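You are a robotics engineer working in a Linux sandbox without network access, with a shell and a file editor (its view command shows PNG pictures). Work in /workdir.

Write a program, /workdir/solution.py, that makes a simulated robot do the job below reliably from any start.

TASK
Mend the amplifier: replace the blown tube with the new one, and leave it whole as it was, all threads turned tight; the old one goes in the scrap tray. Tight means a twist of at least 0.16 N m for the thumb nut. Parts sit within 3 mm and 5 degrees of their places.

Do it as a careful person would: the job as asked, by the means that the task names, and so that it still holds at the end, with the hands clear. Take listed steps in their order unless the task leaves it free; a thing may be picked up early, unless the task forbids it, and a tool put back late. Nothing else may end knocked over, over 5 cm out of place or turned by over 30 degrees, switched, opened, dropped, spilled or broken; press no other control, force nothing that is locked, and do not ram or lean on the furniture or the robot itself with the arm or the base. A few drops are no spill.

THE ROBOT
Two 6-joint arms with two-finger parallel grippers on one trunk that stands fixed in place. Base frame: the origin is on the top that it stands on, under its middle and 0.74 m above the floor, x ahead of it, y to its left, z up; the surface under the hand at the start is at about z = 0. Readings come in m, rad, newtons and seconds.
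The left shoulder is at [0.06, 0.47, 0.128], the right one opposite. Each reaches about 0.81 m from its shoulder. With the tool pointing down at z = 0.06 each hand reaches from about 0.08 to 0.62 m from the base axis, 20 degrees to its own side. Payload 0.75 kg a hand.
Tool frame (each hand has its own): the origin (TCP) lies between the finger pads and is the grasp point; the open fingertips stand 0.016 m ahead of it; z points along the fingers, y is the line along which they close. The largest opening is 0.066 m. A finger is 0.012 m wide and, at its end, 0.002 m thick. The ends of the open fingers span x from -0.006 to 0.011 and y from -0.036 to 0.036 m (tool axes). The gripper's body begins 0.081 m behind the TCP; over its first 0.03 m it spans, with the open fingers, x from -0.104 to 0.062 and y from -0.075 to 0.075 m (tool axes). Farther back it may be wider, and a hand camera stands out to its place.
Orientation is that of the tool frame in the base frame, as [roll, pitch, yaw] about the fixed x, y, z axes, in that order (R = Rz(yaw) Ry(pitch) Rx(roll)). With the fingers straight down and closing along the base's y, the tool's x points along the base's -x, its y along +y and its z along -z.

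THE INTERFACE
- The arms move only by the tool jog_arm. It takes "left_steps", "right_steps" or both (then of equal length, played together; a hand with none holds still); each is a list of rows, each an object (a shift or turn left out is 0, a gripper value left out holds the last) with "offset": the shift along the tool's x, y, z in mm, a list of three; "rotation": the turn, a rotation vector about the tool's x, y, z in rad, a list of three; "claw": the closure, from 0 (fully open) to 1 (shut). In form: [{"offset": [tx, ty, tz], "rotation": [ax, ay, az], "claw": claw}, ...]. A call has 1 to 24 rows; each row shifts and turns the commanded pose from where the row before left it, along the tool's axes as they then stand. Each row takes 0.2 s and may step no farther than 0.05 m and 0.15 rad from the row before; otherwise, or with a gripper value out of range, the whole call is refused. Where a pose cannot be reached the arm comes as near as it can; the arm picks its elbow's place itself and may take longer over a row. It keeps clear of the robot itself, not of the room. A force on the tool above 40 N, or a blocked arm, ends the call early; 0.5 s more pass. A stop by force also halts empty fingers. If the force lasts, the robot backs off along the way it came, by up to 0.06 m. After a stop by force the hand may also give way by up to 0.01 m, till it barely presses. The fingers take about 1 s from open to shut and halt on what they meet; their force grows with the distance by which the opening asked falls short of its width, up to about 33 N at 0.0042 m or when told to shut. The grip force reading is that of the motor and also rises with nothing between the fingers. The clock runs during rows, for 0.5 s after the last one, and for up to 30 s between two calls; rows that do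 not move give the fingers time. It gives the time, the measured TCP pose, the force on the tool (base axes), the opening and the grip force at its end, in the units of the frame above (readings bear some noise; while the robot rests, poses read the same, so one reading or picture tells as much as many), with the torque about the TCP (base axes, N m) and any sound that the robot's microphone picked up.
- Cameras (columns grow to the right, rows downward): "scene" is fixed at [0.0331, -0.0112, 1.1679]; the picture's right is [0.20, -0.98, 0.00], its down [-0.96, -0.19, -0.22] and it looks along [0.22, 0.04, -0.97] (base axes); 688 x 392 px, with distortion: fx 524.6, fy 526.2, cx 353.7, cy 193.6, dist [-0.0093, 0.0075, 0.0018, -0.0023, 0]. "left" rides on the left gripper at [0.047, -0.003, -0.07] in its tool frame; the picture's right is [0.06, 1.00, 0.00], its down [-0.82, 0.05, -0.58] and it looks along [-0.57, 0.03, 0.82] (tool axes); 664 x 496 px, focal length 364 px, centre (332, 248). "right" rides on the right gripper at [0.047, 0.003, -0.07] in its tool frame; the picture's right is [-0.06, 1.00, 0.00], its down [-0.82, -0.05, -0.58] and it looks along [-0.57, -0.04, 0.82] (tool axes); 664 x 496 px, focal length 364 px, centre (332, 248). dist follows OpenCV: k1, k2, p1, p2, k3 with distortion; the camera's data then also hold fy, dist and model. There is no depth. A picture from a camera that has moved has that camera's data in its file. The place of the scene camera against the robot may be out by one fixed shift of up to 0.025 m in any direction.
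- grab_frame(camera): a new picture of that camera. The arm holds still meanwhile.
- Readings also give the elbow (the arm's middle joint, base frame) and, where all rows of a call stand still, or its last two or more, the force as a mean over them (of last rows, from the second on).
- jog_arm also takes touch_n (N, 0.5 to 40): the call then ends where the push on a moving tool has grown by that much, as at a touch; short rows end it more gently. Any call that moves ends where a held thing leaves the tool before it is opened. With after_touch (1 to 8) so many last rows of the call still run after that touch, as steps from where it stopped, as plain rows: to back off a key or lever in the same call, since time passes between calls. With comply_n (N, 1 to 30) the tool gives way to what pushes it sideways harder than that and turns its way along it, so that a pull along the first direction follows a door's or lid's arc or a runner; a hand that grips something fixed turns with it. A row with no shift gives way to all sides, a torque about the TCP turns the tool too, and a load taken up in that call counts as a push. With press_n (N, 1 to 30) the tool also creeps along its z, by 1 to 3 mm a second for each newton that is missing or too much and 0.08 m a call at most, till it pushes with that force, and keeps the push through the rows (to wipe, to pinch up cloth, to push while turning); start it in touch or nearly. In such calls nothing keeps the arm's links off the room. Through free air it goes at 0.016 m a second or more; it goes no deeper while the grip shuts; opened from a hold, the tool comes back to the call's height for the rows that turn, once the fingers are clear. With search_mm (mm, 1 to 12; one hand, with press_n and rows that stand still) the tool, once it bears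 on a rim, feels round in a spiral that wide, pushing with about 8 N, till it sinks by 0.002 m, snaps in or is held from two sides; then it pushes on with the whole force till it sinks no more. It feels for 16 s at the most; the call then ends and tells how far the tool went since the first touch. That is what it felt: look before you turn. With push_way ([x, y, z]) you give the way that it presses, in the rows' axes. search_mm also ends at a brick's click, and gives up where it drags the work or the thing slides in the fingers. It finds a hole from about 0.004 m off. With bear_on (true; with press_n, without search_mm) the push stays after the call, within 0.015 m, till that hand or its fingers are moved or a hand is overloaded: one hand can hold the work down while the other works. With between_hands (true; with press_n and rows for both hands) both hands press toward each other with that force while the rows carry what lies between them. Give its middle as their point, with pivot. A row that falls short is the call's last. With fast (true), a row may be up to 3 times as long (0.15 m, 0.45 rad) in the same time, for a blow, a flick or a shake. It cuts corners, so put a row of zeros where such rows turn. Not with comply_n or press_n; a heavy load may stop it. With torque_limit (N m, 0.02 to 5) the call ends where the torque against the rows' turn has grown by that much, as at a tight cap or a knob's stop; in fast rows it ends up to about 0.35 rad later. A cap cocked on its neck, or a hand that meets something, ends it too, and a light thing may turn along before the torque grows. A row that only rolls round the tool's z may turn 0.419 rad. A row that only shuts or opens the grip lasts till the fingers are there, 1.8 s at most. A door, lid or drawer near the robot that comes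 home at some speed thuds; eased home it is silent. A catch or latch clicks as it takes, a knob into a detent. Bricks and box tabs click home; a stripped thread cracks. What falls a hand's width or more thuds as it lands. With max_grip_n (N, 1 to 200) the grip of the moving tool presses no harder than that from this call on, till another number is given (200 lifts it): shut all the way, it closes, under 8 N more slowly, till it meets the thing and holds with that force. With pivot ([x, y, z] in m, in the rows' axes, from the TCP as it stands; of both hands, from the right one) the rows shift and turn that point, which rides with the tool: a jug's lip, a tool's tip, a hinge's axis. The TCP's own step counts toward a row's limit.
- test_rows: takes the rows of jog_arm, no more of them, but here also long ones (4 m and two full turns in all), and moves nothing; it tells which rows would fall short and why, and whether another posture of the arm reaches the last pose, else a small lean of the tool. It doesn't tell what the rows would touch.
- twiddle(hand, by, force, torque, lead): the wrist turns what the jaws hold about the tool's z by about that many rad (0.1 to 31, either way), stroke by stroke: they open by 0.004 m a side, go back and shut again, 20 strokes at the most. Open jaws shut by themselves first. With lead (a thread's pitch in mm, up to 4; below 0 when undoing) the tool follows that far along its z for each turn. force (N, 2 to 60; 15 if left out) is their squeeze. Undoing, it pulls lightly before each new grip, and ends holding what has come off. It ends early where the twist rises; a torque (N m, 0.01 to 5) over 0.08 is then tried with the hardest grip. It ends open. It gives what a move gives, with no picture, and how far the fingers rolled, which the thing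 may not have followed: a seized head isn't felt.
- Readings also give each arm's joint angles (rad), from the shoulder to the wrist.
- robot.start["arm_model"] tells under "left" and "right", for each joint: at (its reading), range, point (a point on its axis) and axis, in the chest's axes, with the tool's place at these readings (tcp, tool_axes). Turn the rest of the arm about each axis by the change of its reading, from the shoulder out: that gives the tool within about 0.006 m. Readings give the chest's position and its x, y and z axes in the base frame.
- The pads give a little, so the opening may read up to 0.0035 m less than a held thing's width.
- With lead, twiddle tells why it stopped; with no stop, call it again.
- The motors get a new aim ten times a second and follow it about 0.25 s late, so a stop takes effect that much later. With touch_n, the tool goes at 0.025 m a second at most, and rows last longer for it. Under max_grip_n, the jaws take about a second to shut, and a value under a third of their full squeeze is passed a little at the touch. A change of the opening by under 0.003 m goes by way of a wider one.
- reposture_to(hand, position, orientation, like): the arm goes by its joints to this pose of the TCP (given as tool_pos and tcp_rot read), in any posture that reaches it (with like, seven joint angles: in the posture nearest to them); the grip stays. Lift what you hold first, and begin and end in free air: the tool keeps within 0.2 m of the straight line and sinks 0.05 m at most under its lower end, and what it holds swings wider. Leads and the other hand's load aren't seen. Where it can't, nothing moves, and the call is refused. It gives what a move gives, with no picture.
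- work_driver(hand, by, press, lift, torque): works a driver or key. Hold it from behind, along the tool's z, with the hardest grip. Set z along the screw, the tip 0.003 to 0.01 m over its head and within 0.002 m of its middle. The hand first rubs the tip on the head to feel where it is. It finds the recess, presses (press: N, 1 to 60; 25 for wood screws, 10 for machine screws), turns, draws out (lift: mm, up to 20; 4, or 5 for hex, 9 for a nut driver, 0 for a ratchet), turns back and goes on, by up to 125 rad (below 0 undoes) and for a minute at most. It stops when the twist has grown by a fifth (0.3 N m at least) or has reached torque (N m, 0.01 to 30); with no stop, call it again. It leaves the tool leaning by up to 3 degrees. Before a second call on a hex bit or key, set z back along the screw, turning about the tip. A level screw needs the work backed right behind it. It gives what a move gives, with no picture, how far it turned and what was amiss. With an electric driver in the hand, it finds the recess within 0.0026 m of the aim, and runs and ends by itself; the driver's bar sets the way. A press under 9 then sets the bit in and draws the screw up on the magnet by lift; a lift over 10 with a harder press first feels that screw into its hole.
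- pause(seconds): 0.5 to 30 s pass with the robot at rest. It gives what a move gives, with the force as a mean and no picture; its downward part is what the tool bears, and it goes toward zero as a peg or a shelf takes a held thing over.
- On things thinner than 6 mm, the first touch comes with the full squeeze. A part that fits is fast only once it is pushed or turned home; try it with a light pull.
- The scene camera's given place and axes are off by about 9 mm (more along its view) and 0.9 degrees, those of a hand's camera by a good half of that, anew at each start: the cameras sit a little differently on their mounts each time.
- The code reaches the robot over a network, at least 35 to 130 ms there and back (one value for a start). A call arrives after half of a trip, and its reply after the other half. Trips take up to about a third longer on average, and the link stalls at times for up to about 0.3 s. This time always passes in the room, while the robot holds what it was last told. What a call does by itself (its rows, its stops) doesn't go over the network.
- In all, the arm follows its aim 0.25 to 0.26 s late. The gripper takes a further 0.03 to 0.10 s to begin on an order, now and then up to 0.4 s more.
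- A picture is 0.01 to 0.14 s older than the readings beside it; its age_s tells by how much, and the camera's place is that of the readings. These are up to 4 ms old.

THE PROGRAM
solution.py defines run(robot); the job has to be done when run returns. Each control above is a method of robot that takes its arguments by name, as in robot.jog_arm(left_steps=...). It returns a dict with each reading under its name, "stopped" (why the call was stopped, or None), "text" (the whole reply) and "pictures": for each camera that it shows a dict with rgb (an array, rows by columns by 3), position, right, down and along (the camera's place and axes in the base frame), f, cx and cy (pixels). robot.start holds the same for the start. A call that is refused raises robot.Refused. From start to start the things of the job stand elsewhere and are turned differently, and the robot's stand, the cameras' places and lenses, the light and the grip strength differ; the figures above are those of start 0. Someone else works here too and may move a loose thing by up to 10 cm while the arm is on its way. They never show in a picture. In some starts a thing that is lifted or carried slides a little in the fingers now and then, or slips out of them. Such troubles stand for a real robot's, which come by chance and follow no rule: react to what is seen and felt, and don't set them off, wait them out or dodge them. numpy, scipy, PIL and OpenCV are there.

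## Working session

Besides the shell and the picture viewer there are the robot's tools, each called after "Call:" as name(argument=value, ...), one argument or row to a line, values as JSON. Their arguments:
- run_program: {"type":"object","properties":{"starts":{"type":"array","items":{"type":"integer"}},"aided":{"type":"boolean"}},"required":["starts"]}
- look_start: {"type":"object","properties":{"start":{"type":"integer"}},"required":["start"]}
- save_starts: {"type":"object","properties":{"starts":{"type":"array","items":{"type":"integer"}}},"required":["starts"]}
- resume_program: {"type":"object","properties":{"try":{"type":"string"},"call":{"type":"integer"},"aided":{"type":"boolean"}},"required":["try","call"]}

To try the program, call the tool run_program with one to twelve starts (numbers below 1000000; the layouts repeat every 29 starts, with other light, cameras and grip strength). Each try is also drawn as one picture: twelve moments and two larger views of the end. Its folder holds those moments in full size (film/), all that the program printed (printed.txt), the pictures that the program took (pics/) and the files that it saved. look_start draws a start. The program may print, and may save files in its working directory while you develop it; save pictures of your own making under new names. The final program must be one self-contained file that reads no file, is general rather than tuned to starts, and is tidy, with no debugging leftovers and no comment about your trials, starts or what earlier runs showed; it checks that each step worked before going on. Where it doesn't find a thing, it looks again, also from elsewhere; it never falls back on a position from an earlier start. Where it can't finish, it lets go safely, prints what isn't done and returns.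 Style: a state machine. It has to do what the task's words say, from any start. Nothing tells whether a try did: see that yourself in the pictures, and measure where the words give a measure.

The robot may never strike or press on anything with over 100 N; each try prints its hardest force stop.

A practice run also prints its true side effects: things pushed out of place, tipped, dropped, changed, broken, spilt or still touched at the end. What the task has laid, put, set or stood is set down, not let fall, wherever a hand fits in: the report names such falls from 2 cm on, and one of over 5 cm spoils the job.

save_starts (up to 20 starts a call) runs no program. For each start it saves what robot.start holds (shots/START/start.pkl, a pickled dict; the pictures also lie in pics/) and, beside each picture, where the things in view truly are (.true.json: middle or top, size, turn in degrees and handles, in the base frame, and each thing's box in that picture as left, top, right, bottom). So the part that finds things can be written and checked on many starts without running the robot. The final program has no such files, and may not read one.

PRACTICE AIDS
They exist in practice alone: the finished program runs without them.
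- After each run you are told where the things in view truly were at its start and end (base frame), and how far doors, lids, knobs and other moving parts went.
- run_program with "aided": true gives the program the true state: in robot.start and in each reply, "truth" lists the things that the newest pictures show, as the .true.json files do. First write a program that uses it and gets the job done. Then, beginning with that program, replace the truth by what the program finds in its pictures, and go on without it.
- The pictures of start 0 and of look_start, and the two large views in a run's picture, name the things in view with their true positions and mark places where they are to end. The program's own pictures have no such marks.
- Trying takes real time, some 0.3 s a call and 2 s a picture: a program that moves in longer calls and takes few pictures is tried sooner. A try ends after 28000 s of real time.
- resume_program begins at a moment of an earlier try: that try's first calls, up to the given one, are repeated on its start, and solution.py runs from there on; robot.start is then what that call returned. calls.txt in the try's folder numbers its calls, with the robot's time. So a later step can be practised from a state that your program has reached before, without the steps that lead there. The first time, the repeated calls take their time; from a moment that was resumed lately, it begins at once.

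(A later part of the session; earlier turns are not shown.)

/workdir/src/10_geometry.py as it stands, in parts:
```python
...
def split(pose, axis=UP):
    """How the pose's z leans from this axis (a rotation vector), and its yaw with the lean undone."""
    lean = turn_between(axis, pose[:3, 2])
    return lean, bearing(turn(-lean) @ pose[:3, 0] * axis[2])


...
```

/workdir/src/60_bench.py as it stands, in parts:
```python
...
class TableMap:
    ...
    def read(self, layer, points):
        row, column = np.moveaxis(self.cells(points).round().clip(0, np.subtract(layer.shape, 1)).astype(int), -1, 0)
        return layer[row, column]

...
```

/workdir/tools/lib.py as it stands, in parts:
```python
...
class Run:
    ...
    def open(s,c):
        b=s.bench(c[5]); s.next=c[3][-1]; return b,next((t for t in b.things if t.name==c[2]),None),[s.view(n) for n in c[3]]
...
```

Call:
run_program(
  starts=[150,156,149,163,172,153,155,157,164,171,166,173],
  aided=true,
)

```text
start 150: the program ran to its end; ended at 660 s after 357 calls; force stops 0; side effects: none; picture: runs/024_start150/film.png
truly, at the start (base frame, m): tube cage middle [0.297, -0.23, 0.123], turned -90.0 degrees; rectifier tube middle [0.297, -0.286, 0.102], turned -90.0 degrees; new tube middle [0.031, -0.108, 0.043], turned 119.0 degrees; thumb nut middle [0.297, -0.104, 0.068], turned -90.0 degrees; thumb nut middle [0.297, -0.356, 0.068], turned -90.0 degrees; blown tube middle [0.297, -0.23, 0.102], turned -90.0 degrees; scrap tray inside top [0.392, 0.005, 0.004], turned -90.0 degrees; tuner washer middle [0.338, 0.395, 0.016], turned 90.0 degrees; bass tuner middle [0.365, 0.537, 0.027], turned -90.0 degrees; peg board middle [0.357, 0.415, 0.01], turned -90.0 degrees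; tuner nut middle [0.376, 0.395, 0.012], turned 90.0 degrees; tuner washer middle [0.338, 0.355, 0.016], turned 90.0 degrees; bass tuner middle [0.365, 0.591, 0.027], turned -90.0 degrees; tuner nut middle [0.376, 0.355, 0.012], turned 90.0 degrees; bass neck middle [0.467, 0.416, 0.016], turned -90.0 degrees; bass tuner middle [0.365, 0.645, 0.027], turned -90.0 degrees
truly, at the end (base frame, m): tube cage middle [0.298, -0.23, 0.123], turned -90.0 degrees; rectifier tube middle [0.297, -0.286, 0.102], turned -90.0 degrees; new tube middle [0.297, -0.23, 0.102], turned -90.0 degrees; thumb nut middle [0.243, -0.063, 0.008], turned -84.0 degrees; thumb nut middle [0.266, -0.34, 0.066], turned -175.0 degrees; blown tube middle [0.398, 0.005, 0.02], turned -89.0 degrees; scrap tray inside top [0.392, 0.005, 0.004], turned -90.0 degrees; tuner washer middle [0.338, 0.395, 0.016], turned 90.0 degrees; bass tuner middle [0.365, 0.537, 0.027], turned -90.0 degrees; tuner washer middle [0.338, 0.355, 0.016], turned 90.0 degrees; peg board middle [0.357, 0.415, 0.01], turned -90.0 degrees; tuner nut middle [0.376, 0.395, 0.012], turned 90.0 degrees; bass tuner middle [0.365, 0.591, 0.027], turned -90.0 degrees; tuner nut middle [0.376, 0.355, 0.012], turned 90.0 degrees; bass tuner middle [0.365, 0.645, 0.027], turned -90.0 degrees; tube amplifier middle [0.331, -0.23, 0.062], turned -90.0 degrees
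Stopped because the step recover keeps failing.
Not done: fitting the right thumb nut.
Not done: fitting the left thumb nut.

start 156: the program ran to its end; ended at 904 s after 482 calls; force stops 0; side effects: none; picture: runs/024_start156/film.png
truly, at the start (base frame, m): tube cage middle [0.297, -0.23, 0.123], turned -90.0 degrees; rectifier tube middle [0.297, -0.286, 0.102], turned -90.0 degrees; new tube middle [0.082, -0.095, 0.043], turned 48.0 degrees; thumb nut middle [0.297, -0.104, 0.068], turned -90.0 degrees; thumb nut middle [0.297, -0.356, 0.068], turned -90.0 degrees; blown tube middle [0.297, -0.23, 0.102], turned -90.0 degrees; scrap tray inside top [0.392, 0.005, 0.004], turned -90.0 degrees; tuner washer middle [0.338, 0.395, 0.016], turned 90.0 degrees; bass tuner middle [0.365, 0.537, 0.027], turned -90.0 degrees; peg board middle [0.357, 0.415, 0.01], turned -90.0 degrees; tuner nut middle [0.376, 0.395, 0.012], turned 90.0 degrees; tuner washer middle [0.338, 0.355, 0.016], turned 90.0 degrees; bass tuner middle [0.365, 0.591, 0.027], turned -90.0 degrees; tuner nut middle [0.376, 0.355, 0.012], turned 90.0 degrees; bass neck middle [0.467, 0.416, 0.016], turned -90.0 degrees; tube amplifier middle [0.331, -0.23, 0.062], turned -90.0 degrees
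truly, at the end (base frame, m): tube cage middle [0.298, -0.229, 0.123], turned -90.0 degrees; rectifier tube middle [0.297, -0.286, 0.102], turned -90.0 degrees; new tube middle [0.297, -0.23, 0.102], turned -90.0 degrees; thumb nut middle [0.297, -0.104, 0.067], turned 79.0 degrees; thumb nut middle [0.297, -0.356, 0.067], turned -96.0 degrees; blown tube middle [0.383, 0.017, 0.019], turned -88.0 degrees; scrap tray inside top [0.392, 0.005, 0.004], turned -90.0 degrees; bass tuner middle [0.365, 0.537, 0.027], turned -90.0 degrees; peg board middle [0.357, 0.415, 0.01], turned -90.0 degrees; tube amplifier middle [0.331, -0.23, 0.062], turned -90.0 degrees; bass neck middle [0.467, 0.416, 0.016], turned -90.0 degrees; amplifier leaflet middle [0.585, -0.328, 0.133], turned -87.0 degrees; gold pole piece middle [0.299, -0.816, 0.017], turned 90.0 degrees; silver pole piece middle [0.335, -0.816, 0.017], turned 90.0 degrees
The amplifier is mended and the blown tube is in the scrap tray.

start 149: the program ran to its end; ended at 926 s after 478 calls; force stops 0; side effects: none; picture: runs/024_start149/film.png
truly, at the start (base frame, m): tube cage middle [0.247, -0.08, 0.123], turned -90.0 degrees; rectifier tube middle [0.247, -0.136, 0.102], turned -90.0 degrees; new tube middle [0.091, 0.033, 0.016], turned -6.0 degrees; thumb nut middle [0.247, 0.046, 0.068], turned -90.0 degrees; thumb nut middle [0.247, -0.206, 0.068], turned -90.0 degrees; blown tube middle [0.247, -0.08, 0.102], turned -90.0 degrees; scrap tray inside top [0.342, 0.155, 0.004], turned -90.0 degrees; tube amplifier middle [0.281, -0.08, 0.062], turned -90.0 degrees; tuner washer middle [0.288, 0.505, 0.016], turned 90.0 degrees; tuner nut middle [0.326, 0.505, 0.012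], turned 90.0 degrees; tuner washer middle [0.288, 0.545, 0.016], turned 90.0 degrees; tuner nut middle [0.326, 0.545, 0.012], turned 90.0 degrees; peg board middle [0.307, 0.565, 0.01], turned -90.0 degrees; bass neck middle [0.417, 0.566, 0.016], turned -90.0 degrees; amplifier leaflet middle [0.53, -0.051, 0.133], turned -88.0 degrees; bass neck leaflet middle [0.59, 0.56, 0.133], turned -90.0 degrees
truly, at the end (base frame, m): tube cage middle [0.248, -0.079, 0.123], turned -90.0 degrees; rectifier tube middle [0.247, -0.136, 0.102], turned -90.0 degrees; new tube middle [0.247, -0.08, 0.102], turned -90.0 degrees; thumb nut middle [0.247, 0.046, 0.067], turned -120.0 degrees; thumb nut middle [0.247, -0.206, 0.067], turned -96.0 degrees; blown tube middle [0.335, 0.156, 0.02], turned -75.0 degrees; scrap tray inside top [0.342, 0.155, 0.004], turned -90.0 degrees; tuner washer middle [0.288, 0.505, 0.016], turned 90.0 degrees; tuner washer middle [0.288, 0.545, 0.016], turned 90.0 degrees; tuner nut middle [0.326, 0.505, 0.012], turned 90.0 degrees; tuner nut middle [0.326, 0.545, 0.012], turned 90.0 degrees; peg board middle [0.307, 0.565, 0.01], turned -90.0 degrees; gold pole piece middle [0.249, -0.666, 0.017], turned 90.0 degrees; silver pole piece middle [0.285, -0.666, 0.017], turned 90.0 degrees; bass neck middle [0.417, 0.566, 0.016], turned -90.0 degrees; bass tuner middle [0.315, 0.687, 0.027], turned -90.0 degrees
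The amplifier is mended and the blown tube is in the scrap tray.

start 163: the program ran to its end; ended at 849 s after 439 calls; force stops 0; side effects: none; picture: runs/024_start163/film.png
truly, at the start (base frame, m): tube cage middle [0.147, -0.08, 0.123], turned -90.0 degrees; rectifier tube middle [0.147, -0.136, 0.102], turned -90.0 degrees; new tube middle [0.096, 0.257, 0.015], turned 176.0 degrees; thumb nut middle [0.147, 0.046, 0.068], turned -90.0 degrees; thumb nut middle [0.147, -0.206, 0.068], turned -90.0 degrees; blown tube middle [0.147, -0.08, 0.102], turned -90.0 degrees; scrap tray inside top [0.242, 0.155, 0.004], turned -90.0 degrees; amplifier leaflet middle [0.442, -0.183, 0.133], turned -87.0 degrees; bass neck leaflet middle [0.49, 0.56, 0.133], turned -90.0 degrees; tube amplifier middle [0.181, -0.08, 0.062], turned -90.0 degrees; bass neck middle [0.317, 0.566, 0.016], turned -90.0 degrees; peg board middle [0.207, 0.565, 0.01], turned -90.0 degrees; bass tuner middle [0.215, 0.687, 0.027], turned -90.0 degrees; bass tuner middle [0.215, 0.741, 0.027], turned -90.0 degrees
truly, at the end (base frame, m): tube cage middle [0.148, -0.079, 0.123], turned -90.0 degrees; rectifier tube middle [0.147, -0.136, 0.102], turned -90.0 degrees; new tube middle [0.147, -0.08, 0.102], turned -89.0 degrees; thumb nut middle [0.147, 0.046, 0.067], turned -134.0 degrees; thumb nut middle [0.147, -0.206, 0.067], turned -112.0 degrees; blown tube middle [0.236, 0.152, 0.02], turned -74.0 degrees; scrap tray inside top [0.242, 0.155, 0.004], turned -90.0 degrees; peg board middle [0.207, 0.565, 0.01], turned -90.0 degrees; bass neck middle [0.317, 0.566, 0.016], turned -90.0 degrees; silver pole piece middle [0.185, -0.666, 0.017], turned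 90.0 degrees; bass neck leaflet middle [0.49, 0.56, 0.133], turned -90.0 degrees; pole holder middle [0.167, -0.73, 0.007], turned -90.0 degrees; cream bobbin middle [0.272, -0.74, 0.007], turned -90.0 degrees; black bobbin middle [0.332, -0.74, 0.007], turned -90.0 degrees; amplifier leaflet middle [0.442, -0.183, 0.133], turned -87.0 degrees; scrap tray middle [0.242, 0.155, 0.016], turned -90.0 degrees
The amplifier is mended and the blown tube is in the scrap tray.

start 172: the program ran to its end; ended at 852 s after 431 calls; force stops 0; side effects: none; picture: runs/024_start172/film.png
truly, at the start (base frame, m): tube cage middle [0.247, -0.08, 0.123], turned -90.0 degrees; rectifier tube middle [0.247, -0.136, 0.102], turned -90.0 degrees; new tube middle [0.112, 0.212, 0.016], turned 154.0 degrees; thumb nut middle [0.247, 0.046, 0.068], turned -90.0 degrees; thumb nut middle [0.247, -0.206, 0.068], turned -90.0 degrees; blown tube middle [0.247, -0.08, 0.102], turned -90.0 degrees; scrap tray inside top [0.342, 0.155, 0.004], turned -90.0 degrees; tube amplifier middle [0.281, -0.08, 0.062], turned -90.0 degrees; scrap tray middle [0.342, 0.155, 0.016], turned -90.0 degrees; amplifier leaflet middle [0.563, -0.121, 0.133], turned -94.0 degrees; tube rest middle [0.098, 0.098, 0.01], turned -111.0 degrees
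truly, at the end (base frame, m): tube cage middle [0.247, -0.08, 0.123], turned -90.0 degrees; rectifier tube middle [0.247, -0.136, 0.102], turned -90.0 degrees; new tube middle [0.247, -0.08, 0.102], turned -89.0 degrees; thumb nut middle [0.247, 0.046, 0.067], turned -121.0 degrees; thumb nut middle [0.247, -0.206, 0.067], turned -112.0 degrees; blown tube middle [0.339, 0.155, 0.02], turned -75.0 degrees; scrap tray inside top [0.342, 0.155, 0.004], turned -90.0 degrees; tuner washer middle [0.288, 0.505, 0.016], turned 90.0 degrees; tuner washer middle [0.288, 0.545, 0.016], turned 90.0 degrees; tuner nut middle [0.326, 0.505, 0.012], turned 90.0 degrees; tuner nut middle [0.326, 0.545, 0.012], turned 90.0 degrees; peg board middle [0.307, 0.565, 0.01], turned -90.0 degrees; gold pole piece middle [0.249, -0.666, 0.017], turned 90.0 degrees; silver pole piece middle [0.285, -0.666, 0.017], turned 90.0 degrees; bass neck middle [0.417, 0.566, 0.016], turned -90.0 degrees; bass tuner middle [0.315, 0.687, 0.027], turned -90.0 degrees
The amplifier is mended and the blown tube is in the scrap tray.

start 153: the program ran to its end; ended at 882 s after 470 calls; force stops 0; side effects: none; picture: runs/024_start153/film.png
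truly, at the start (base frame, m): tube cage middle [0.247, -0.08, 0.123], turned -90.0 degrees; rectifier tube middle [0.247, -0.136, 0.102], turned -90.0 degrees; new tube middle [0.178, 0.004, 0.039], turned -54.0 degrees; thumb nut middle [0.247, 0.046, 0.068], turned -90.0 degrees; thumb nut middle [0.247, -0.206, 0.068], turned -90.0 degrees; blown tube middle [0.247, -0.08, 0.102], turned -90.0 degrees; scrap tray inside top [0.342, 0.155, 0.004], turned -90.0 degrees; tube amplifier middle [0.281, -0.08, 0.062], turned -90.0 degrees; tuner washer middle [0.288, 0.505, 0.016], turned 90.0 degrees; tuner nut middle [0.326, 0.505, 0.012], turned 90.0 degrees; tuner washer middle [0.288, 0.545, 0.016], turned 90.0 degrees; tuner nut middle [0.326, 0.545, 0.012], turned 90.0 degrees; peg board middle [0.307, 0.565, 0.01], turned -90.0 degrees; bass neck middle [0.417, 0.566, 0.016], turned -90.0 degrees; amplifier leaflet middle [0.53, -0.137, 0.133], turned -83.0 degrees; tube rest middle [0.122, 0.031, 0.01], turned -99.0 degrees
truly, at the end (base frame, m): tube cage middle [0.246, -0.079, 0.123], turned -90.0 degrees; rectifier tube middle [0.247, -0.136, 0.102], turned -90.0 degrees; new tube middle [0.247, -0.08, 0.102], turned -91.0 degrees; thumb nut middle [0.247, 0.046, 0.067], turned -127.0 degrees; thumb nut middle [0.247, -0.206, 0.067], turned -97.0 degrees; blown tube middle [0.352, 0.16, 0.019], turned -77.0 degrees; scrap tray inside top [0.342, 0.155, 0.004], turned -90.0 degrees; gold pole piece middle [0.249, -0.666, 0.017], turned 90.0 degrees; silver pole piece middle [0.285, -0.666, 0.017], turned 90.0 degrees; bass neck middle [0.417, 0.566, 0.016], turned -90.0 degrees; pole holder middle [0.267, -0.73, 0.007], turned -90.0 degrees; cream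 bobbin middle [0.372, -0.74, 0.007], turned -90.0 degrees; bass neck leaflet middle [0.591, 0.56, 0.133], turned -90.0 degrees; scrap tray middle [0.342, 0.155, 0.016], turned -90.0 degrees; black bobbin middle [0.432, -0.74, 0.007], turned -90.0 degrees
The amplifier is mended and the blown tube is in the scrap tray.

start 155: the program ran to its end; ended at 902 s after 482 calls; force stops 0; side effects: none; picture: runs/024_start155/film.png
truly, at the start (base frame, m): tube cage middle [0.147, -0.08, 0.123], turned -90.0 degrees; rectifier tube middle [0.147, -0.136, 0.102], turned -90.0 degrees; new tube middle [0.021, 0.188, 0.043], turned 137.0 degrees; thumb nut middle [0.147, 0.046, 0.068], turned -90.0 degrees; thumb nut middle [0.147, -0.206, 0.068], turned -90.0 degrees; blown tube middle [0.147, -0.08, 0.102], turned -90.0 degrees; scrap tray inside top [0.242, 0.155, 0.004], turned -90.0 degrees; amplifier leaflet middle [0.465, -0.177, 0.133], turned -87.0 degrees; bass neck leaflet middle [0.491, 0.56, 0.133], turned -90.0 degrees; tube amplifier middle [0.181, -0.08, 0.062], turned -90.0 degrees; tuner nut middle [0.226, 0.505, 0.012], turned 90.0 degrees; tuner nut middle [0.226, 0.545, 0.012], turned 90.0 degrees; tuner washer middle [0.188, 0.505, 0.016], turned 90.0 degrees; bass neck middle [0.317, 0.566, 0.016], turned -90.0 degrees; tuner washer middle [0.188, 0.545, 0.016], turned 90.0 degrees; peg board middle [0.207, 0.565, 0.01], turned -90.0 degrees
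truly, at the end (base frame, m): tube cage middle [0.147, -0.079, 0.123], turned -90.0 degrees; rectifier tube middle [0.147, -0.136, 0.102], turned -90.0 degrees; new tube middle [0.147, -0.08, 0.102], turned -91.0 degrees; thumb nut middle [0.147, 0.046, 0.067], turned -128.0 degrees; thumb nut middle [0.147, -0.206, 0.067], turned -126.0 degrees; blown tube middle [0.247, 0.146, 0.02], turned -72.0 degrees; scrap tray inside top [0.242, 0.155, 0.004], turned -90.0 degrees; tuner washer middle [0.188, 0.505, 0.016], turned 90.0 degrees; tuner nut middle [0.226, 0.505, 0.012], turned 90.0 degrees; tuner washer middle [0.188, 0.545, 0.016], turned 90.0 degrees; tuner nut middle [0.226, 0.545, 0.012], turned 90.0 degrees; peg board middle [0.207, 0.565, 0.01], turned -90.0 degrees; bass neck middle [0.317, 0.566, 0.016], turned -90.0 degrees; silver pole piece middle [0.185, -0.666, 0.017], turned 90.0 degrees; bass neck leaflet middle [0.491, 0.56, 0.133], turned -90.0 degrees; pole holder middle [0.167, -0.73, 0.007], turned -90.0 degrees
The amplifier is mended and the blown tube is in the scrap tray.

start 157: the program ran to its end; ended at 846 s after 444 calls; force stops 0; side effects: none; picture: runs/024_start157/film.png
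truly, at the start (base frame, m): tube cage middle [0.197, -0.13, 0.123], turned -90.0 degrees; rectifier tube middle [0.197, -0.186, 0.102], turned -90.0 degrees; new tube middle [0.01, 0.151, 0.043], turned 141.0 degrees; thumb nut middle [0.197, -0.004, 0.068], turned -90.0 degrees; thumb nut middle [0.197, -0.256, 0.068], turned -90.0 degrees; blown tube middle [0.197, -0.13, 0.102], turned -90.0 degrees; scrap tray inside top [0.292, 0.105, 0.004], turned -90.0 degrees; amplifier leaflet middle [0.477, -0.255, 0.133], turned -86.0 degrees; tuner nut middle [0.276, 0.455, 0.012], turned 90.0 degrees; tuner nut middle [0.276, 0.495, 0.012], turned 90.0 degrees; tuner washer middle [0.238, 0.455, 0.016], turned 90.0 degrees; tuner washer middle [0.238, 0.495, 0.016], turned 90.0 degrees; bass neck middle [0.367, 0.516, 0.016], turned -90.0 degrees; peg board middle [0.257, 0.515, 0.01], turned -90.0 degrees; bass neck leaflet middle [0.541, 0.51, 0.133], turned -90.0 degrees; tube amplifier middle [0.231, -0.13, 0.062], turned -90.0 degrees
truly, at the end (base frame, m): tube cage middle [0.198, -0.129, 0.123], turned -90.0 degrees; rectifier tube middle [0.197, -0.186, 0.102], turned -90.0 degrees; new tube middle [0.197, -0.13, 0.102], turned -91.0 degrees; thumb nut middle [0.197, -0.004, 0.067], turned -138.0 degrees; thumb nut middle [0.197, -0.256, 0.067], turned -95.0 degrees; blown tube middle [0.284, 0.111, 0.02], turned -90.0 degrees; scrap tray inside top [0.292, 0.105, 0.004], turned -90.0 degrees; tuner washer middle [0.238, 0.455, 0.016], turned 90.0 degrees; tuner washer middle [0.238, 0.495, 0.016], turned 90.0 degrees; tuner nut middle [0.276, 0.455, 0.012], turned 90.0 degrees; tuner nut middle [0.276, 0.495, 0.012], turned 90.0 degrees; peg board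 middle [0.257, 0.515, 0.01], turned -90.0 degrees; bass neck middle [0.367, 0.516, 0.016], turned -90.0 degrees; silver pole piece middle [0.235, -0.716, 0.017], turned 90.0 degrees; gold pole piece middle [0.199, -0.716, 0.017], turned 90.0 degrees; bass neck leaflet middle [0.541, 0.51, 0.133], turned -90.0 degrees
The amplifier is mended and the blown tube is in the scrap tray.

start 164: the program ran to its end; ended at 802 s after 425 calls; force stops 0; side effects: none; picture: runs/024_start164/film.png
truly, at the start (base frame, m): tube cage middle [0.297, -0.13, 0.123], turned -90.0 degrees; new tube middle [0.101, -0.024, 0.043], turned -52.0 degrees; thumb nut middle [0.297, -0.004, 0.068], turned -90.0 degrees; thumb nut middle [0.297, -0.256, 0.068], turned -90.0 degrees; scrap tray inside top [0.392, 0.105, 0.004], turned -90.0 degrees; tube amplifier middle [0.331, -0.13, 0.062], turned -90.0 degrees; tuner washer middle [0.338, 0.455, 0.016], turned 90.0 degrees; tuner washer middle [0.338, 0.495, 0.016], turned 90.0 degrees; tuner nut middle [0.376, 0.455, 0.012], turned 90.0 degrees; tuner nut middle [0.376, 0.495, 0.012], turned 90.0 degrees; peg board middle [0.357, 0.515, 0.01], turned -90.0 degrees; amplifier leaflet middle [0.537, -0.179, 0.133], turned -92.0 degrees; bass tuner middle [0.365, 0.637, 0.027], turned -90.0 degrees; bass neck middle [0.467, 0.516, 0.016], turned -90.0 degrees; bass tuner middle [0.365, 0.691, 0.027], turned -90.0 degrees; bass neck leaflet middle [0.641, 0.51, 0.133], turned -90.0 degrees
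truly, at the end (base frame, m): tube cage middle [0.298, -0.131, 0.123], turned -90.0 degrees; thumb nut middle [0.297, -0.004, 0.067], turned -140.0 degrees; thumb nut middle [0.297, -0.256, 0.067], turned -111.0 degrees; blown tube middle [0.396, 0.11, 0.02], turned -87.0 degrees; scrap tray inside top [0.392, 0.105, 0.004], turned -90.0 degrees; gold pole piece middle [0.299, -0.716, 0.017], turned 90.0 degrees; bass neck middle [0.467, 0.516, 0.016], turned -90.0 degrees; silver pole piece middle [0.335, -0.716, 0.017], turned 90.0 degrees; pole holder middle [0.317, -0.78, 0.007], turned -90.0 degrees; tube amplifier middle [0.33, -0.13, 0.062], turned -90.0 degrees
The amplifier is mended and the blown tube is in the scrap tray.

start 171: the program ran to its end; ended at 870 s after 459 calls; force stops 0; side effects: none; picture: runs/024_start171/film.png
truly, at the start (base frame, m): tube cage middle [0.197, -0.18, 0.123], turned -90.0 degrees; rectifier tube middle [0.197, -0.236, 0.102], turned -90.0 degrees; new tube middle [0.287, 0.162, 0.043], turned 55.0 degrees; thumb nut middle [0.197, -0.054, 0.068], turned -90.0 degrees; thumb nut middle [0.197, -0.306, 0.068], turned -90.0 degrees; blown tube middle [0.197, -0.18, 0.102], turned -90.0 degrees; scrap tray inside top [0.292, 0.055, 0.004], turned -90.0 degrees; tuner nut middle [0.276, 0.445, 0.012], turned 90.0 degrees; tuner washer middle [0.238, 0.445, 0.016], turned 90.0 degrees; bass neck middle [0.367, 0.466, 0.016], turned -90.0 degrees; tuner nut middle [0.276, 0.405, 0.012], turned 90.0 degrees; tuner washer middle [0.238, 0.405, 0.016], turned 90.0 degrees; peg board middle [0.257, 0.465, 0.01], turned -90.0 degrees; bass neck leaflet middle [0.541, 0.46, 0.133], turned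 -90.0 degrees; bass tuner middle [0.265, 0.587, 0.027], turned -90.0 degrees; bass tuner middle [0.265, 0.641, 0.027], turned -90.0 degrees
truly, at the end (base frame, m): tube cage middle [0.198, -0.179, 0.123], turned -90.0 degrees; rectifier tube middle [0.197, -0.236, 0.102], turned -90.0 degrees; new tube middle [0.197, -0.18, 0.102], turned -91.0 degrees; thumb nut middle [0.197, -0.054, 0.067], turned -114.0 degrees; thumb nut middle [0.197, -0.306, 0.067], turned -97.0 degrees; blown tube middle [0.303, 0.05, 0.02], turned -90.0 degrees; scrap tray inside top [0.292, 0.055, 0.004], turned -90.0 degrees; tuner washer middle [0.238, 0.445, 0.016], turned 90.0 degrees; tuner washer middle [0.238, 0.405, 0.016], turned 90.0 degrees; tuner nut middle [0.276, 0.445, 0.012], turned 90.0 degrees; peg board middle [0.257, 0.465, 0.01], turned -90.0 degrees; tuner nut middle [0.276, 0.405, 0.012], turned 90.0 degrees; bass tuner middle [0.265, 0.587, 0.027], turned -90.0 degrees; bass neck middle [0.367, 0.466, 0.016], turned -90.0 degrees; bass tuner middle [0.265, 0.641, 0.027], turned -90.0 degrees; bass tuner middle [0.265, 0.695, 0.027], turned -90.0 degrees
The amplifier is mended and the blown tube is in the scrap tray.

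start 166: the program ran to its end; ended at 948 s after 524 calls; force stops 1, the hardest at 51 N; side effects: none; picture: runs/024_start166/film.png
truly, at the start (base frame, m): tube cage middle [0.247, -0.08, 0.123], turned -90.0 degrees; rectifier tube middle [0.247, -0.136, 0.102], turned -90.0 degrees; new tube middle [0.212, 0.268, 0.043], turned -105.0 degrees; thumb nut middle [0.247, 0.046, 0.068], turned -90.0 degrees; thumb nut middle [0.247, -0.206, 0.068], turned -90.0 degrees; blown tube middle [0.247, -0.08, 0.102], turned -90.0 degrees; scrap tray inside top [0.342, 0.155, 0.004], turned -90.0 degrees; tube amplifier middle [0.281, -0.08, 0.062], turned -90.0 degrees; tube rest middle [0.197, 0.145, 0.01], turned -90.0 degrees; scrap tray middle [0.342, 0.155, 0.016], turned -90.0 degrees; amplifier leaflet middle [0.53, -0.125, 0.133], turned -97.0 degrees
truly, at the end (base frame, m): tube cage middle [0.247, -0.08, 0.123], turned -90.0 degrees; rectifier tube middle [0.247, -0.136, 0.102], turned -90.0 degrees; new tube middle [0.247, -0.08, 0.102], turned -90.0 degrees; thumb nut middle [0.247, 0.046, 0.067], turned -96.0 degrees; thumb nut middle [0.247, -0.206, 0.067], turned -111.0 degrees; blown tube middle [0.343, 0.174, 0.019], turned -78.0 degrees; scrap tray inside top [0.342, 0.155, 0.004], turned -90.0 degrees; peg board middle [0.307, 0.565, 0.01], turned -90.0 degrees; gold pole piece middle [0.249, -0.666, 0.017], turned 90.0 degrees; silver pole piece middle [0.285, -0.666, 0.017], turned 90.0 degrees; bass neck middle [0.417, 0.566, 0.016], turned -90.0 degrees; bass tuner middle [0.315, 0.687, 0.027], turned -90.0 degrees; pole holder middle [0.267, -0.73, 0.007], turned -90.0 degrees; bass tuner middle [0.315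, 0.741, 0.027], turned -90.0 degrees; cream bobbin middle [0.372, -0.74, 0.007], turned -90.0 degrees; tube rest middle [0.197, 0.145, 0.01], turned -90.0 degrees
The amplifier is mended and the blown tube is in the scrap tray.

start 173: the program ran to its end; ended at 890 s after 507 calls; force stops 0; side effects: none; picture: runs/024_start173/film.png
truly, at the start (base frame, m): tube cage middle [0.247, -0.08, 0.123], turned -90.0 degrees; rectifier tube middle [0.247, -0.136, 0.102], turned -90.0 degrees; new tube middle [0.039, 0.163, 0.043], turned 93.0 degrees; thumb nut middle [0.247, 0.046, 0.068], turned -90.0 degrees; thumb nut middle [0.247, -0.206, 0.068], turned -90.0 degrees; blown tube middle [0.247, -0.08, 0.102], turned -90.0 degrees; scrap tray inside top [0.342, 0.155, 0.004], turned -90.0 degrees; tube amplifier middle [0.281, -0.08, 0.062], turned -90.0 degrees; tuner washer middle [0.288, 0.505, 0.016], turned 90.0 degrees; tuner nut middle [0.326, 0.505, 0.012], turned 90.0 degrees; tuner washer middle [0.288, 0.545, 0.016], turned 90.0 degrees; tuner nut middle [0.326, 0.545, 0.012], turned 90.0 degrees; peg board middle [0.307, 0.565, 0.01], turned -90.0 degrees; amplifier leaflet middle [0.545, -0.176, 0.133], turned -87.0 degrees; bass neck middle [0.417, 0.566, 0.016], turned -90.0 degrees; bass tuner middle [0.315, 0.687, 0.027], turned -90.0 degrees
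truly, at the end (base frame, m): tube cage middle [0.247, -0.079, 0.123], turned -90.0 degrees; rectifier tube middle [0.247, -0.136, 0.102], turned -90.0 degrees; new tube middle [0.247, -0.08, 0.102], turned -91.0 degrees; thumb nut middle [0.247, 0.046, 0.067], turned -139.0 degrees; thumb nut middle [0.247, -0.206, 0.067], turned -111.0 degrees; blown tube middle [0.332, 0.157, 0.02], turned -75.0 degrees; scrap tray inside top [0.342, 0.155, 0.004], turned -90.0 degrees; tuner washer middle [0.288, 0.505, 0.016], turned 90.0 degrees; tuner washer middle [0.288, 0.545, 0.016], turned 90.0 degrees; tuner nut middle [0.326, 0.505, 0.012], turned 90.0 degrees; tuner nut middle [0.326, 0.545, 0.012], turned 90.0 degrees; peg board middle [0.307, 0.565, 0.01], turned -90.0 degrees; gold pole piece middle [0.249, -0.666, 0.017], turned 90.0 degrees; silver pole piece middle [0.285, -0.666, 0.017], turned 90.0 degrees; bass neck middle [0.417, 0.566, 0.016], turned -90.0 degrees; bass tuner middle [0.315, 0.687, 0.027], turned -90.0 degrees
The amplifier is mended and the blown tube is in the scrap tray.
```

```bash
cd /workdir
cat > tools/odd <<'EOF'
#!/usr/bin/env python3
# only the unusual things of each run
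import sys,glob,re,collections
for d in sorted(glob.glob('/workdir/runs/'+sys.argv[1]),key=lambda d:int(d.split('start')[-1])):
    o=[];T=open(d+'/dev.txt').read(); n=collections.Counter(); first={}
    for l in T.split('\n'):
        if l.startswith('==='):
            p=l.split(); s=p[2].replace('_nut','')+'.'+p[3][0]; n[s]+=1; first.setdefault(s,p[1]); at=p[1]
        if l.startswith('!!!'): o.append('!!'+at+s+'('+l[12:][-50:]+')')
        if 'FAIL' in l: o.append('FAIL'+l.split()[0]+l.split()[2][0])
    usual={'undo.l':2,'undo.r':2,'wind.l':2,'wind.r':2,'pick.c':2,'tighten.l':2,'tighten.r':2}
    al=[(m[0],float(m[1])) for m in re.findall(r'(#\d+) +f\d+ look/align ([\d.]+)',T)]
    print(d.split('start')[-1],'|',*[f'{s}x{k}{first[s]}' for s,k in n.items() if k>usual.get(s,1) or s[:4]=='hand' or s[:4]=='find' and s!='find.n'],'|',*o[:6],'+%d'%(len(o)-6) if len(o)>6 else '','| noalign',sum(a<.5 for _,a in al))
EOF
chmod +x tools/odd; tools/odd '024*'
```

```text
149 | find.nx2#166 pick.nx2#179 hand_over.nx1#189 plug_in.nx2#234 |  | noalign 10
150 | recover.rx15#102 find.rx1#106 pick.rx14#246 | !!#91lift.r(the right thumb nut left the fingers) !!#246pick.r(no hand can get at the right thumb nut) !!#250pick.r(no hand can get at the right thumb nut) !!#261pick.r(no hand can get at the right thumb nut) !!#269pick.r(no hand can get at the right thumb nut) !!#277pick.r(no hand can get at the right thumb nut) +10 | noalign 4
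153 | find.bx1#164 hand_over.nx2#184 plug_in.nx2#212 | FAIL#164b  | noalign 5
155 | pick.nx2#173 fit_cage.cx2#248 | FAIL#149n  | noalign 11
156 | plug_in.nx2#183 wind.lx3#370 | !!#381wind.l(e tool; the commanded pose is now the measured one)  | noalign 5
157 | pick.nx2#168 |  | noalign 5
163 | hand_over.nx1#196 |  | noalign 8
164 | |  | noalign 5
166 | pick.nx2#176 plug_in.nx3#216 start.rx2#337 pick.lx2#420 | !!#420pick.l( stop); the commanded pose is now the measured one)  | noalign 6
171 | find.bx1#163 pick.nx2#173 | FAIL#163b  | noalign 5
172 | hand_over.nx1#188 |  | noalign 8
173 | pick.nx2#171 plug_in.nx2#208 start.lx3#404 |  | noalign 8
```

```bash
cd /workdir; tools/seg '024*150' 91 114 | grep -v 'align 0.[789]' | cut -c1-200; echo; tools/seg '023*143' 89 99 | grep -v 'align 0.[789]' | cut -c1-200
```

```text
#91 t262 r 5 | [297.0 -360.5 87.0][15.1 -0.3] hd 90.0 F[-1 0 -1] Tz-0.02 w33.8
=== #91 lift_nut right nut
#92   f46 look/align 0.64 n75 chi0.7
#92   locate right nut: ok f47 0.90/0.65 n65 of1 [-0.1 -125.9 65.4][0.2 0.2] yaw 89.4 d2.5mm 0.1deg TRUE-est[0.1 -0.1 0.1] yaw -68 tilt 0
#93 t263 r 3 | [297.1 -360.4 89.0][15.1 -0.3] hd 89.5 F[-0 0 -0] Tz-0.04 w33.8
#94 t264 r 3 | [297.3 -360.4 87.8][15.0 -0.2] hd 89.0 F[0 -0 0] Tz0.01 w33.8
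#95 t266 r 3 | [295.6 -359.3 86.9][15.0 -0.2] hd 89.2 F[2 0 0] Tz0.00 w33.8
#96 t270 r 11 g=20 | [295.4 -359.6 86.6][15.0 -0.1] hd 89.0 F[0 0 -0] Tz0.01 w22.4
#97 t271 r 2 g=200 | [295.6 -360.1 86.6][15.0 -0.2] hd 89.1 F[1 -1 0] Tz0.00 w22.2
#98 t272 r 4 | [295.6 -360.8 89.0][14.8 -0.2] hd 89.0 F[0 -0 -2] Tz-0.05 w22.2
#99 t274 r 4 | [295.3 -359.6 93.3][15.1 0.1] hd 88.9 F[1 0 -1] Tz-0.01 w22.2
#100 t275 r 4 | [295.8 -359.8 98.0][15.0 -0.2] hd 88.7 F[0 0 -2] Tz-0.01 w22.2
#101   f48 look/align 0.56 n60 chi0.5
#101   gauge right nut: ok f49 0.94/0.56 n49 of1 [-0.5 -125.6 77.2][0.8 -0.3] yaw 89.1 d0.3mm 0.8deg TRUE-est[0.5 -0.3 0.3] yaw 22 tilt 2
#102 t278 r 4 | [294.8 -360.8 112.7][14.7 0.1] hd 88.7 F[-1 0 -1] Tz-0.01 w0.0 stopped in row 4 (right hand): the held thing left the tool
!!! TROUBLE the right nut left the fingers
=== #102 recover right nut
#103 t279 l 1 | [217.5 466.6 285.1][-0.8 -2.0] hd -0.3 F[-0 -0 1] Tz-0.01 w40.2
#104 t280 r 1 | [296.0 -360.9 112.7][14.7 -0.2] hd 88.7 F[2 0 1] Tz0.00 w12.0
#105 t282 r 8 | [296.0 -360.7 151.1][14.8 -0.4] hd 88.4 F[-2 0 -2] Tz0.03 w12.0
=== #106 find right nut
#107 t284 r 4 | [288.0 -398.0 205.8][14.8 -2.6] hd 80.0 F[1 -0 -1] Tz-0.01 w12.0
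#108 t285 r 1 | [288.0 -398.0 205.8][14.8 -2.6] hd 80.0 F[0 0 -0] Tz0.01 w65.8
#109   locate right nut: ok f53 0.90/0.71 n27 of7 [-31.1 -110.3 72.8][116.2 137.4] yaw 98.7 d38.5mm 179.6deg TRUE-est[0.1 0.3 0.7] yaw -85 tilt 180
#110 t290 r 18 | [229.7 -328.2 171.6][-4.9 -14.7] hd -19.9 F[0 -0 0] Tz0.02 w65.8
#111   locate right nut: ok f60 0.90/0.84 n62 of1 [-30.7 -110.6 73.0][-124.3 -130.1] yaw 92.0 d0.5mm 0.3deg TRUE-est[-0.3 0.6 0.5] yaw -85 tilt 180
=== #111 pick cage
#112 t293 r 4 | [228.4 -329.9 227.9][-5.3 -14.7] hd -20.0 F[0 -0 -1] Tz0.04 w65.8
#113 t297 r 18 | [298.8 -230.4 227.6][-0.4 -0.1] hd 89.3 F[-1 -1 -2] Tz0.01 w65.8
#114 t298 r 1 | [298.5 -229.6 228.2][-0.1 0.0] hd 89.3 F[-1 -1 -1] Tz0.01 w35.8

#89 t252 r 5 | [245.6 -209.7 86.0][15.0 0.0] hd 90.4 F[1 1 -0] Tz0.00 w33.8
=== #89 lift_nut right nut
#90   locate right nut: ok f47 0.88/0.63 n63 of1 [-0.2 -126.0 65.6][0.0 0.1] yaw 91.0 d2.6mm 0.5deg TRUE-est[0.1 0.0 -0.1] yaw -69 tilt 0
#91 t254 r 3 | [245.6 -210.9 86.5][14.6 0.1] hd 90.0 F[1 1 -1] Tz0.04 w33.8
#92 t255 r 3 | [246.3 -210.0 87.4][14.9 -0.2] hd 89.9 F[1 1 0] Tz0.01 w33.8
#93 t259 r 11 g=20 | [246.0 -210.1 87.5][15.0 0.0] hd 89.6 F[0 0 -0] Tz-0.01 w22.4
#94 t261 r 2 g=200 | [245.5 -210.2 86.9][14.9 -0.0] hd 89.9 F[0 1 -0] Tz0.01 w22.1
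#95 t262 r 4 | [245.3 -209.9 90.0][15.1 0.2] hd 89.9 F[1 2 -1] Tz0.04 w22.1
#96 t263 r 4 | [244.4 -210.6 93.3][14.9 0.5] hd 89.8 F[2 1 -2] Tz0.00 w22.1
#97 t265 r 4 | [244.5 -211.7 97.1][14.6 0.2] hd 89.9 F[-2 0 -3] Tz-0.01 w22.1
#98 t267 r 4 | [244.0 -213.6 110.3][14.3 0.1] hd 89.9 F[1 1 0] Tz0.00 w0.0 stopped in row 4 (right hand): the held thing left the tool
!!! TROUBLE the right nut left the fingers
=== #98 recover right nut
#99 t268 l 1 | [217.1 467.8 282.3][-0.9 -1.3] hd -0.6 F[0 1 2] Tz0.00 w40.3
```

```bash
cd /workdir; tools/seg '024*166' 419 432 | grep -v 'align 0.[789]' | cut -c1-200; echo; tools/seg '024*156' 381 392 | grep -v 'align 0.[789]' | cut -c1-200
```

```text
#419 t768 r 6 | [248.4 -209.1 114.0][15.2 0.0] hd 89.9 F[-0 -1 -2] Tz0.00 w34.3
#420   locate right nut: ok f251 0.92/0.74 n66 of1 [-0.1 -125.7 59.4][-0.1 0.0] yaw 87.1 d0.8mm 1.1deg TRUE-est[0.1 -0.3 0.1] yaw -21 tilt 0
=== #420 pick left nut
#421 t772 r 16 | [216.9 -469.9 284.2][0.0 -0.7] hd 0.3 F[-1 -1 -2] Tz0.02 w34.3
#422 t776 l 14 | [283.8 53.1 118.7][-10.5 -11.3] hd -50.1 F[-7 25 9] Tz-1.12 w64.0
#423 t777 l 1 | [278.7 45.1 114.3][-11.0 -11.0] hd -47.3 F[-1 2 -0] Tz0.05 w33.9
#424   f252 look/align 0.65 n70 chi1.9
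#424   locate left nut: ok f253 0.91/0.77 n64 of1 [37.6 126.5 57.5][-0.1 -0.1] yaw -90.9 d1.4mm 1.1deg TRUE-est[1.4 0.4 1.0] yaw 23 tilt 0
#425 t779 l 5 | [277.3 44.3 114.8][-12.6 -11.1] hd -47.9 F[-0 2 -0] Tz-0.02 w31.8 stopped in row 5 (left hand): the force on the tool passed its limit at 51 N (the readings are from after the stop)
!!! TROUBLE the left hand was stopped: stopped in row 5 (left hand): the force on the tool passed its limit at 51 N (the readings are from after the stop)
=== #425 recover left nut
#426 t780 l 1 | [279.1 46.4 115.5][-12.3 -11.2] hd -48.1 F[-2 6 2] Tz-0.24 w39.5
#427 t782 l 8 | [278.6 45.2 150.4][-12.0 -11.0] hd -48.0 F[2 -4 0] Tz0.03 w39.9
#428 t783 r 1 | [217.5 -469.8 285.5][-0.1 -1.0] hd 0.2 F[0 -0 1] Tz0.00 w40.3
=== #429 pick left nut
#430 t785 l 4 | [253.8 73.7 171.0][-10.0 -11.4] hd -40.4 F[1 -2 -1] Tz-0.06 w39.9
#431 t786 l 1 | [254.2 74.0 172.0][-10.0 -11.6] hd -40.3 F[1 -3 0] Tz0.01 w66.1
#432   f255 look/align 0.67 n116 chi0.6
#432   locate left nut: ok f256 0.85/0.77 n39 of1 [37.5 126.5 57.4][-0.0 0.0] yaw -91.2 d0.1mm 0.3deg TRUE-est[1.5 0.5 1.1] yaw 23 tilt 0

#381 t751 l 5 | [299.1 -98.0 85.9][-14.4 0.3] hd -90.4 F[-0 0 0] Tz0.00 w33.9
=== #381 wind_nut left nut
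#382   locate left nut: ok f216 0.95/0.63 n73 of1 [-0.0 126.2 62.9][0.0 0.0] yaw 166.7 d3.0mm 1.1deg TRUE-est[0.0 -0.2 0.6] yaw -63 tilt 0
#383 t753 l 3 | [299.7 -99.0 79.4][-14.6 0.1] hd -90.3 F[2 -5 0] Tz-0.02 w33.9
#384 t754 l 3 | [298.5 -99.3 81.8][-14.7 0.4] hd -90.3 F[2 -4 -2] Tz0.03 w33.9
#385 t755 l 3 | [299.5 -100.4 86.1][-15.3 0.0] hd -90.3 F[0 -2 -1] Tz-0.01 w33.9
#386 t760 l 15 g=10 | [298.3 -100.0 86.5][-15.1 0.0] hd -179.8 F[-2 2 0] Tz0.01 w23.9
#387 t766 l 19 g=10 | [299.0 -98.6 88.0][-15.0 0.0] hd -179.8 F[0 -3 5] Tz0.01 w23.4
#388 t773 l 19 g=10 | [302.0 -99.2 95.7][-15.8 -0.4] hd -93.0 F[-3 5 -2] Tz0.04 w0.0 stopped in row 17 (left hand): the held thing left the tool
!!! TROUBLE the left hand was stopped: stopped in row 17 (left hand): the held thing left the tool
=== #388 recover left nut
#389 t774 l 1 | [303.1 -100.0 96.0][-16.1 -0.6] hd -92.1 F[3 -4 1] Tz0.00 w12.0
#390 t776 l 9 | [303.3 -100.2 135.4][-17.9 -1.4] hd -91.5 F[-2 3 -2] Tz0.04 w12.0
#391 t778 r 1 | [216.8 -471.4 281.2][0.3 -0.6] hd -0.5 F[1 0 0] Tz-0.03 w39.8
=== #392 wind_nut left nut
```

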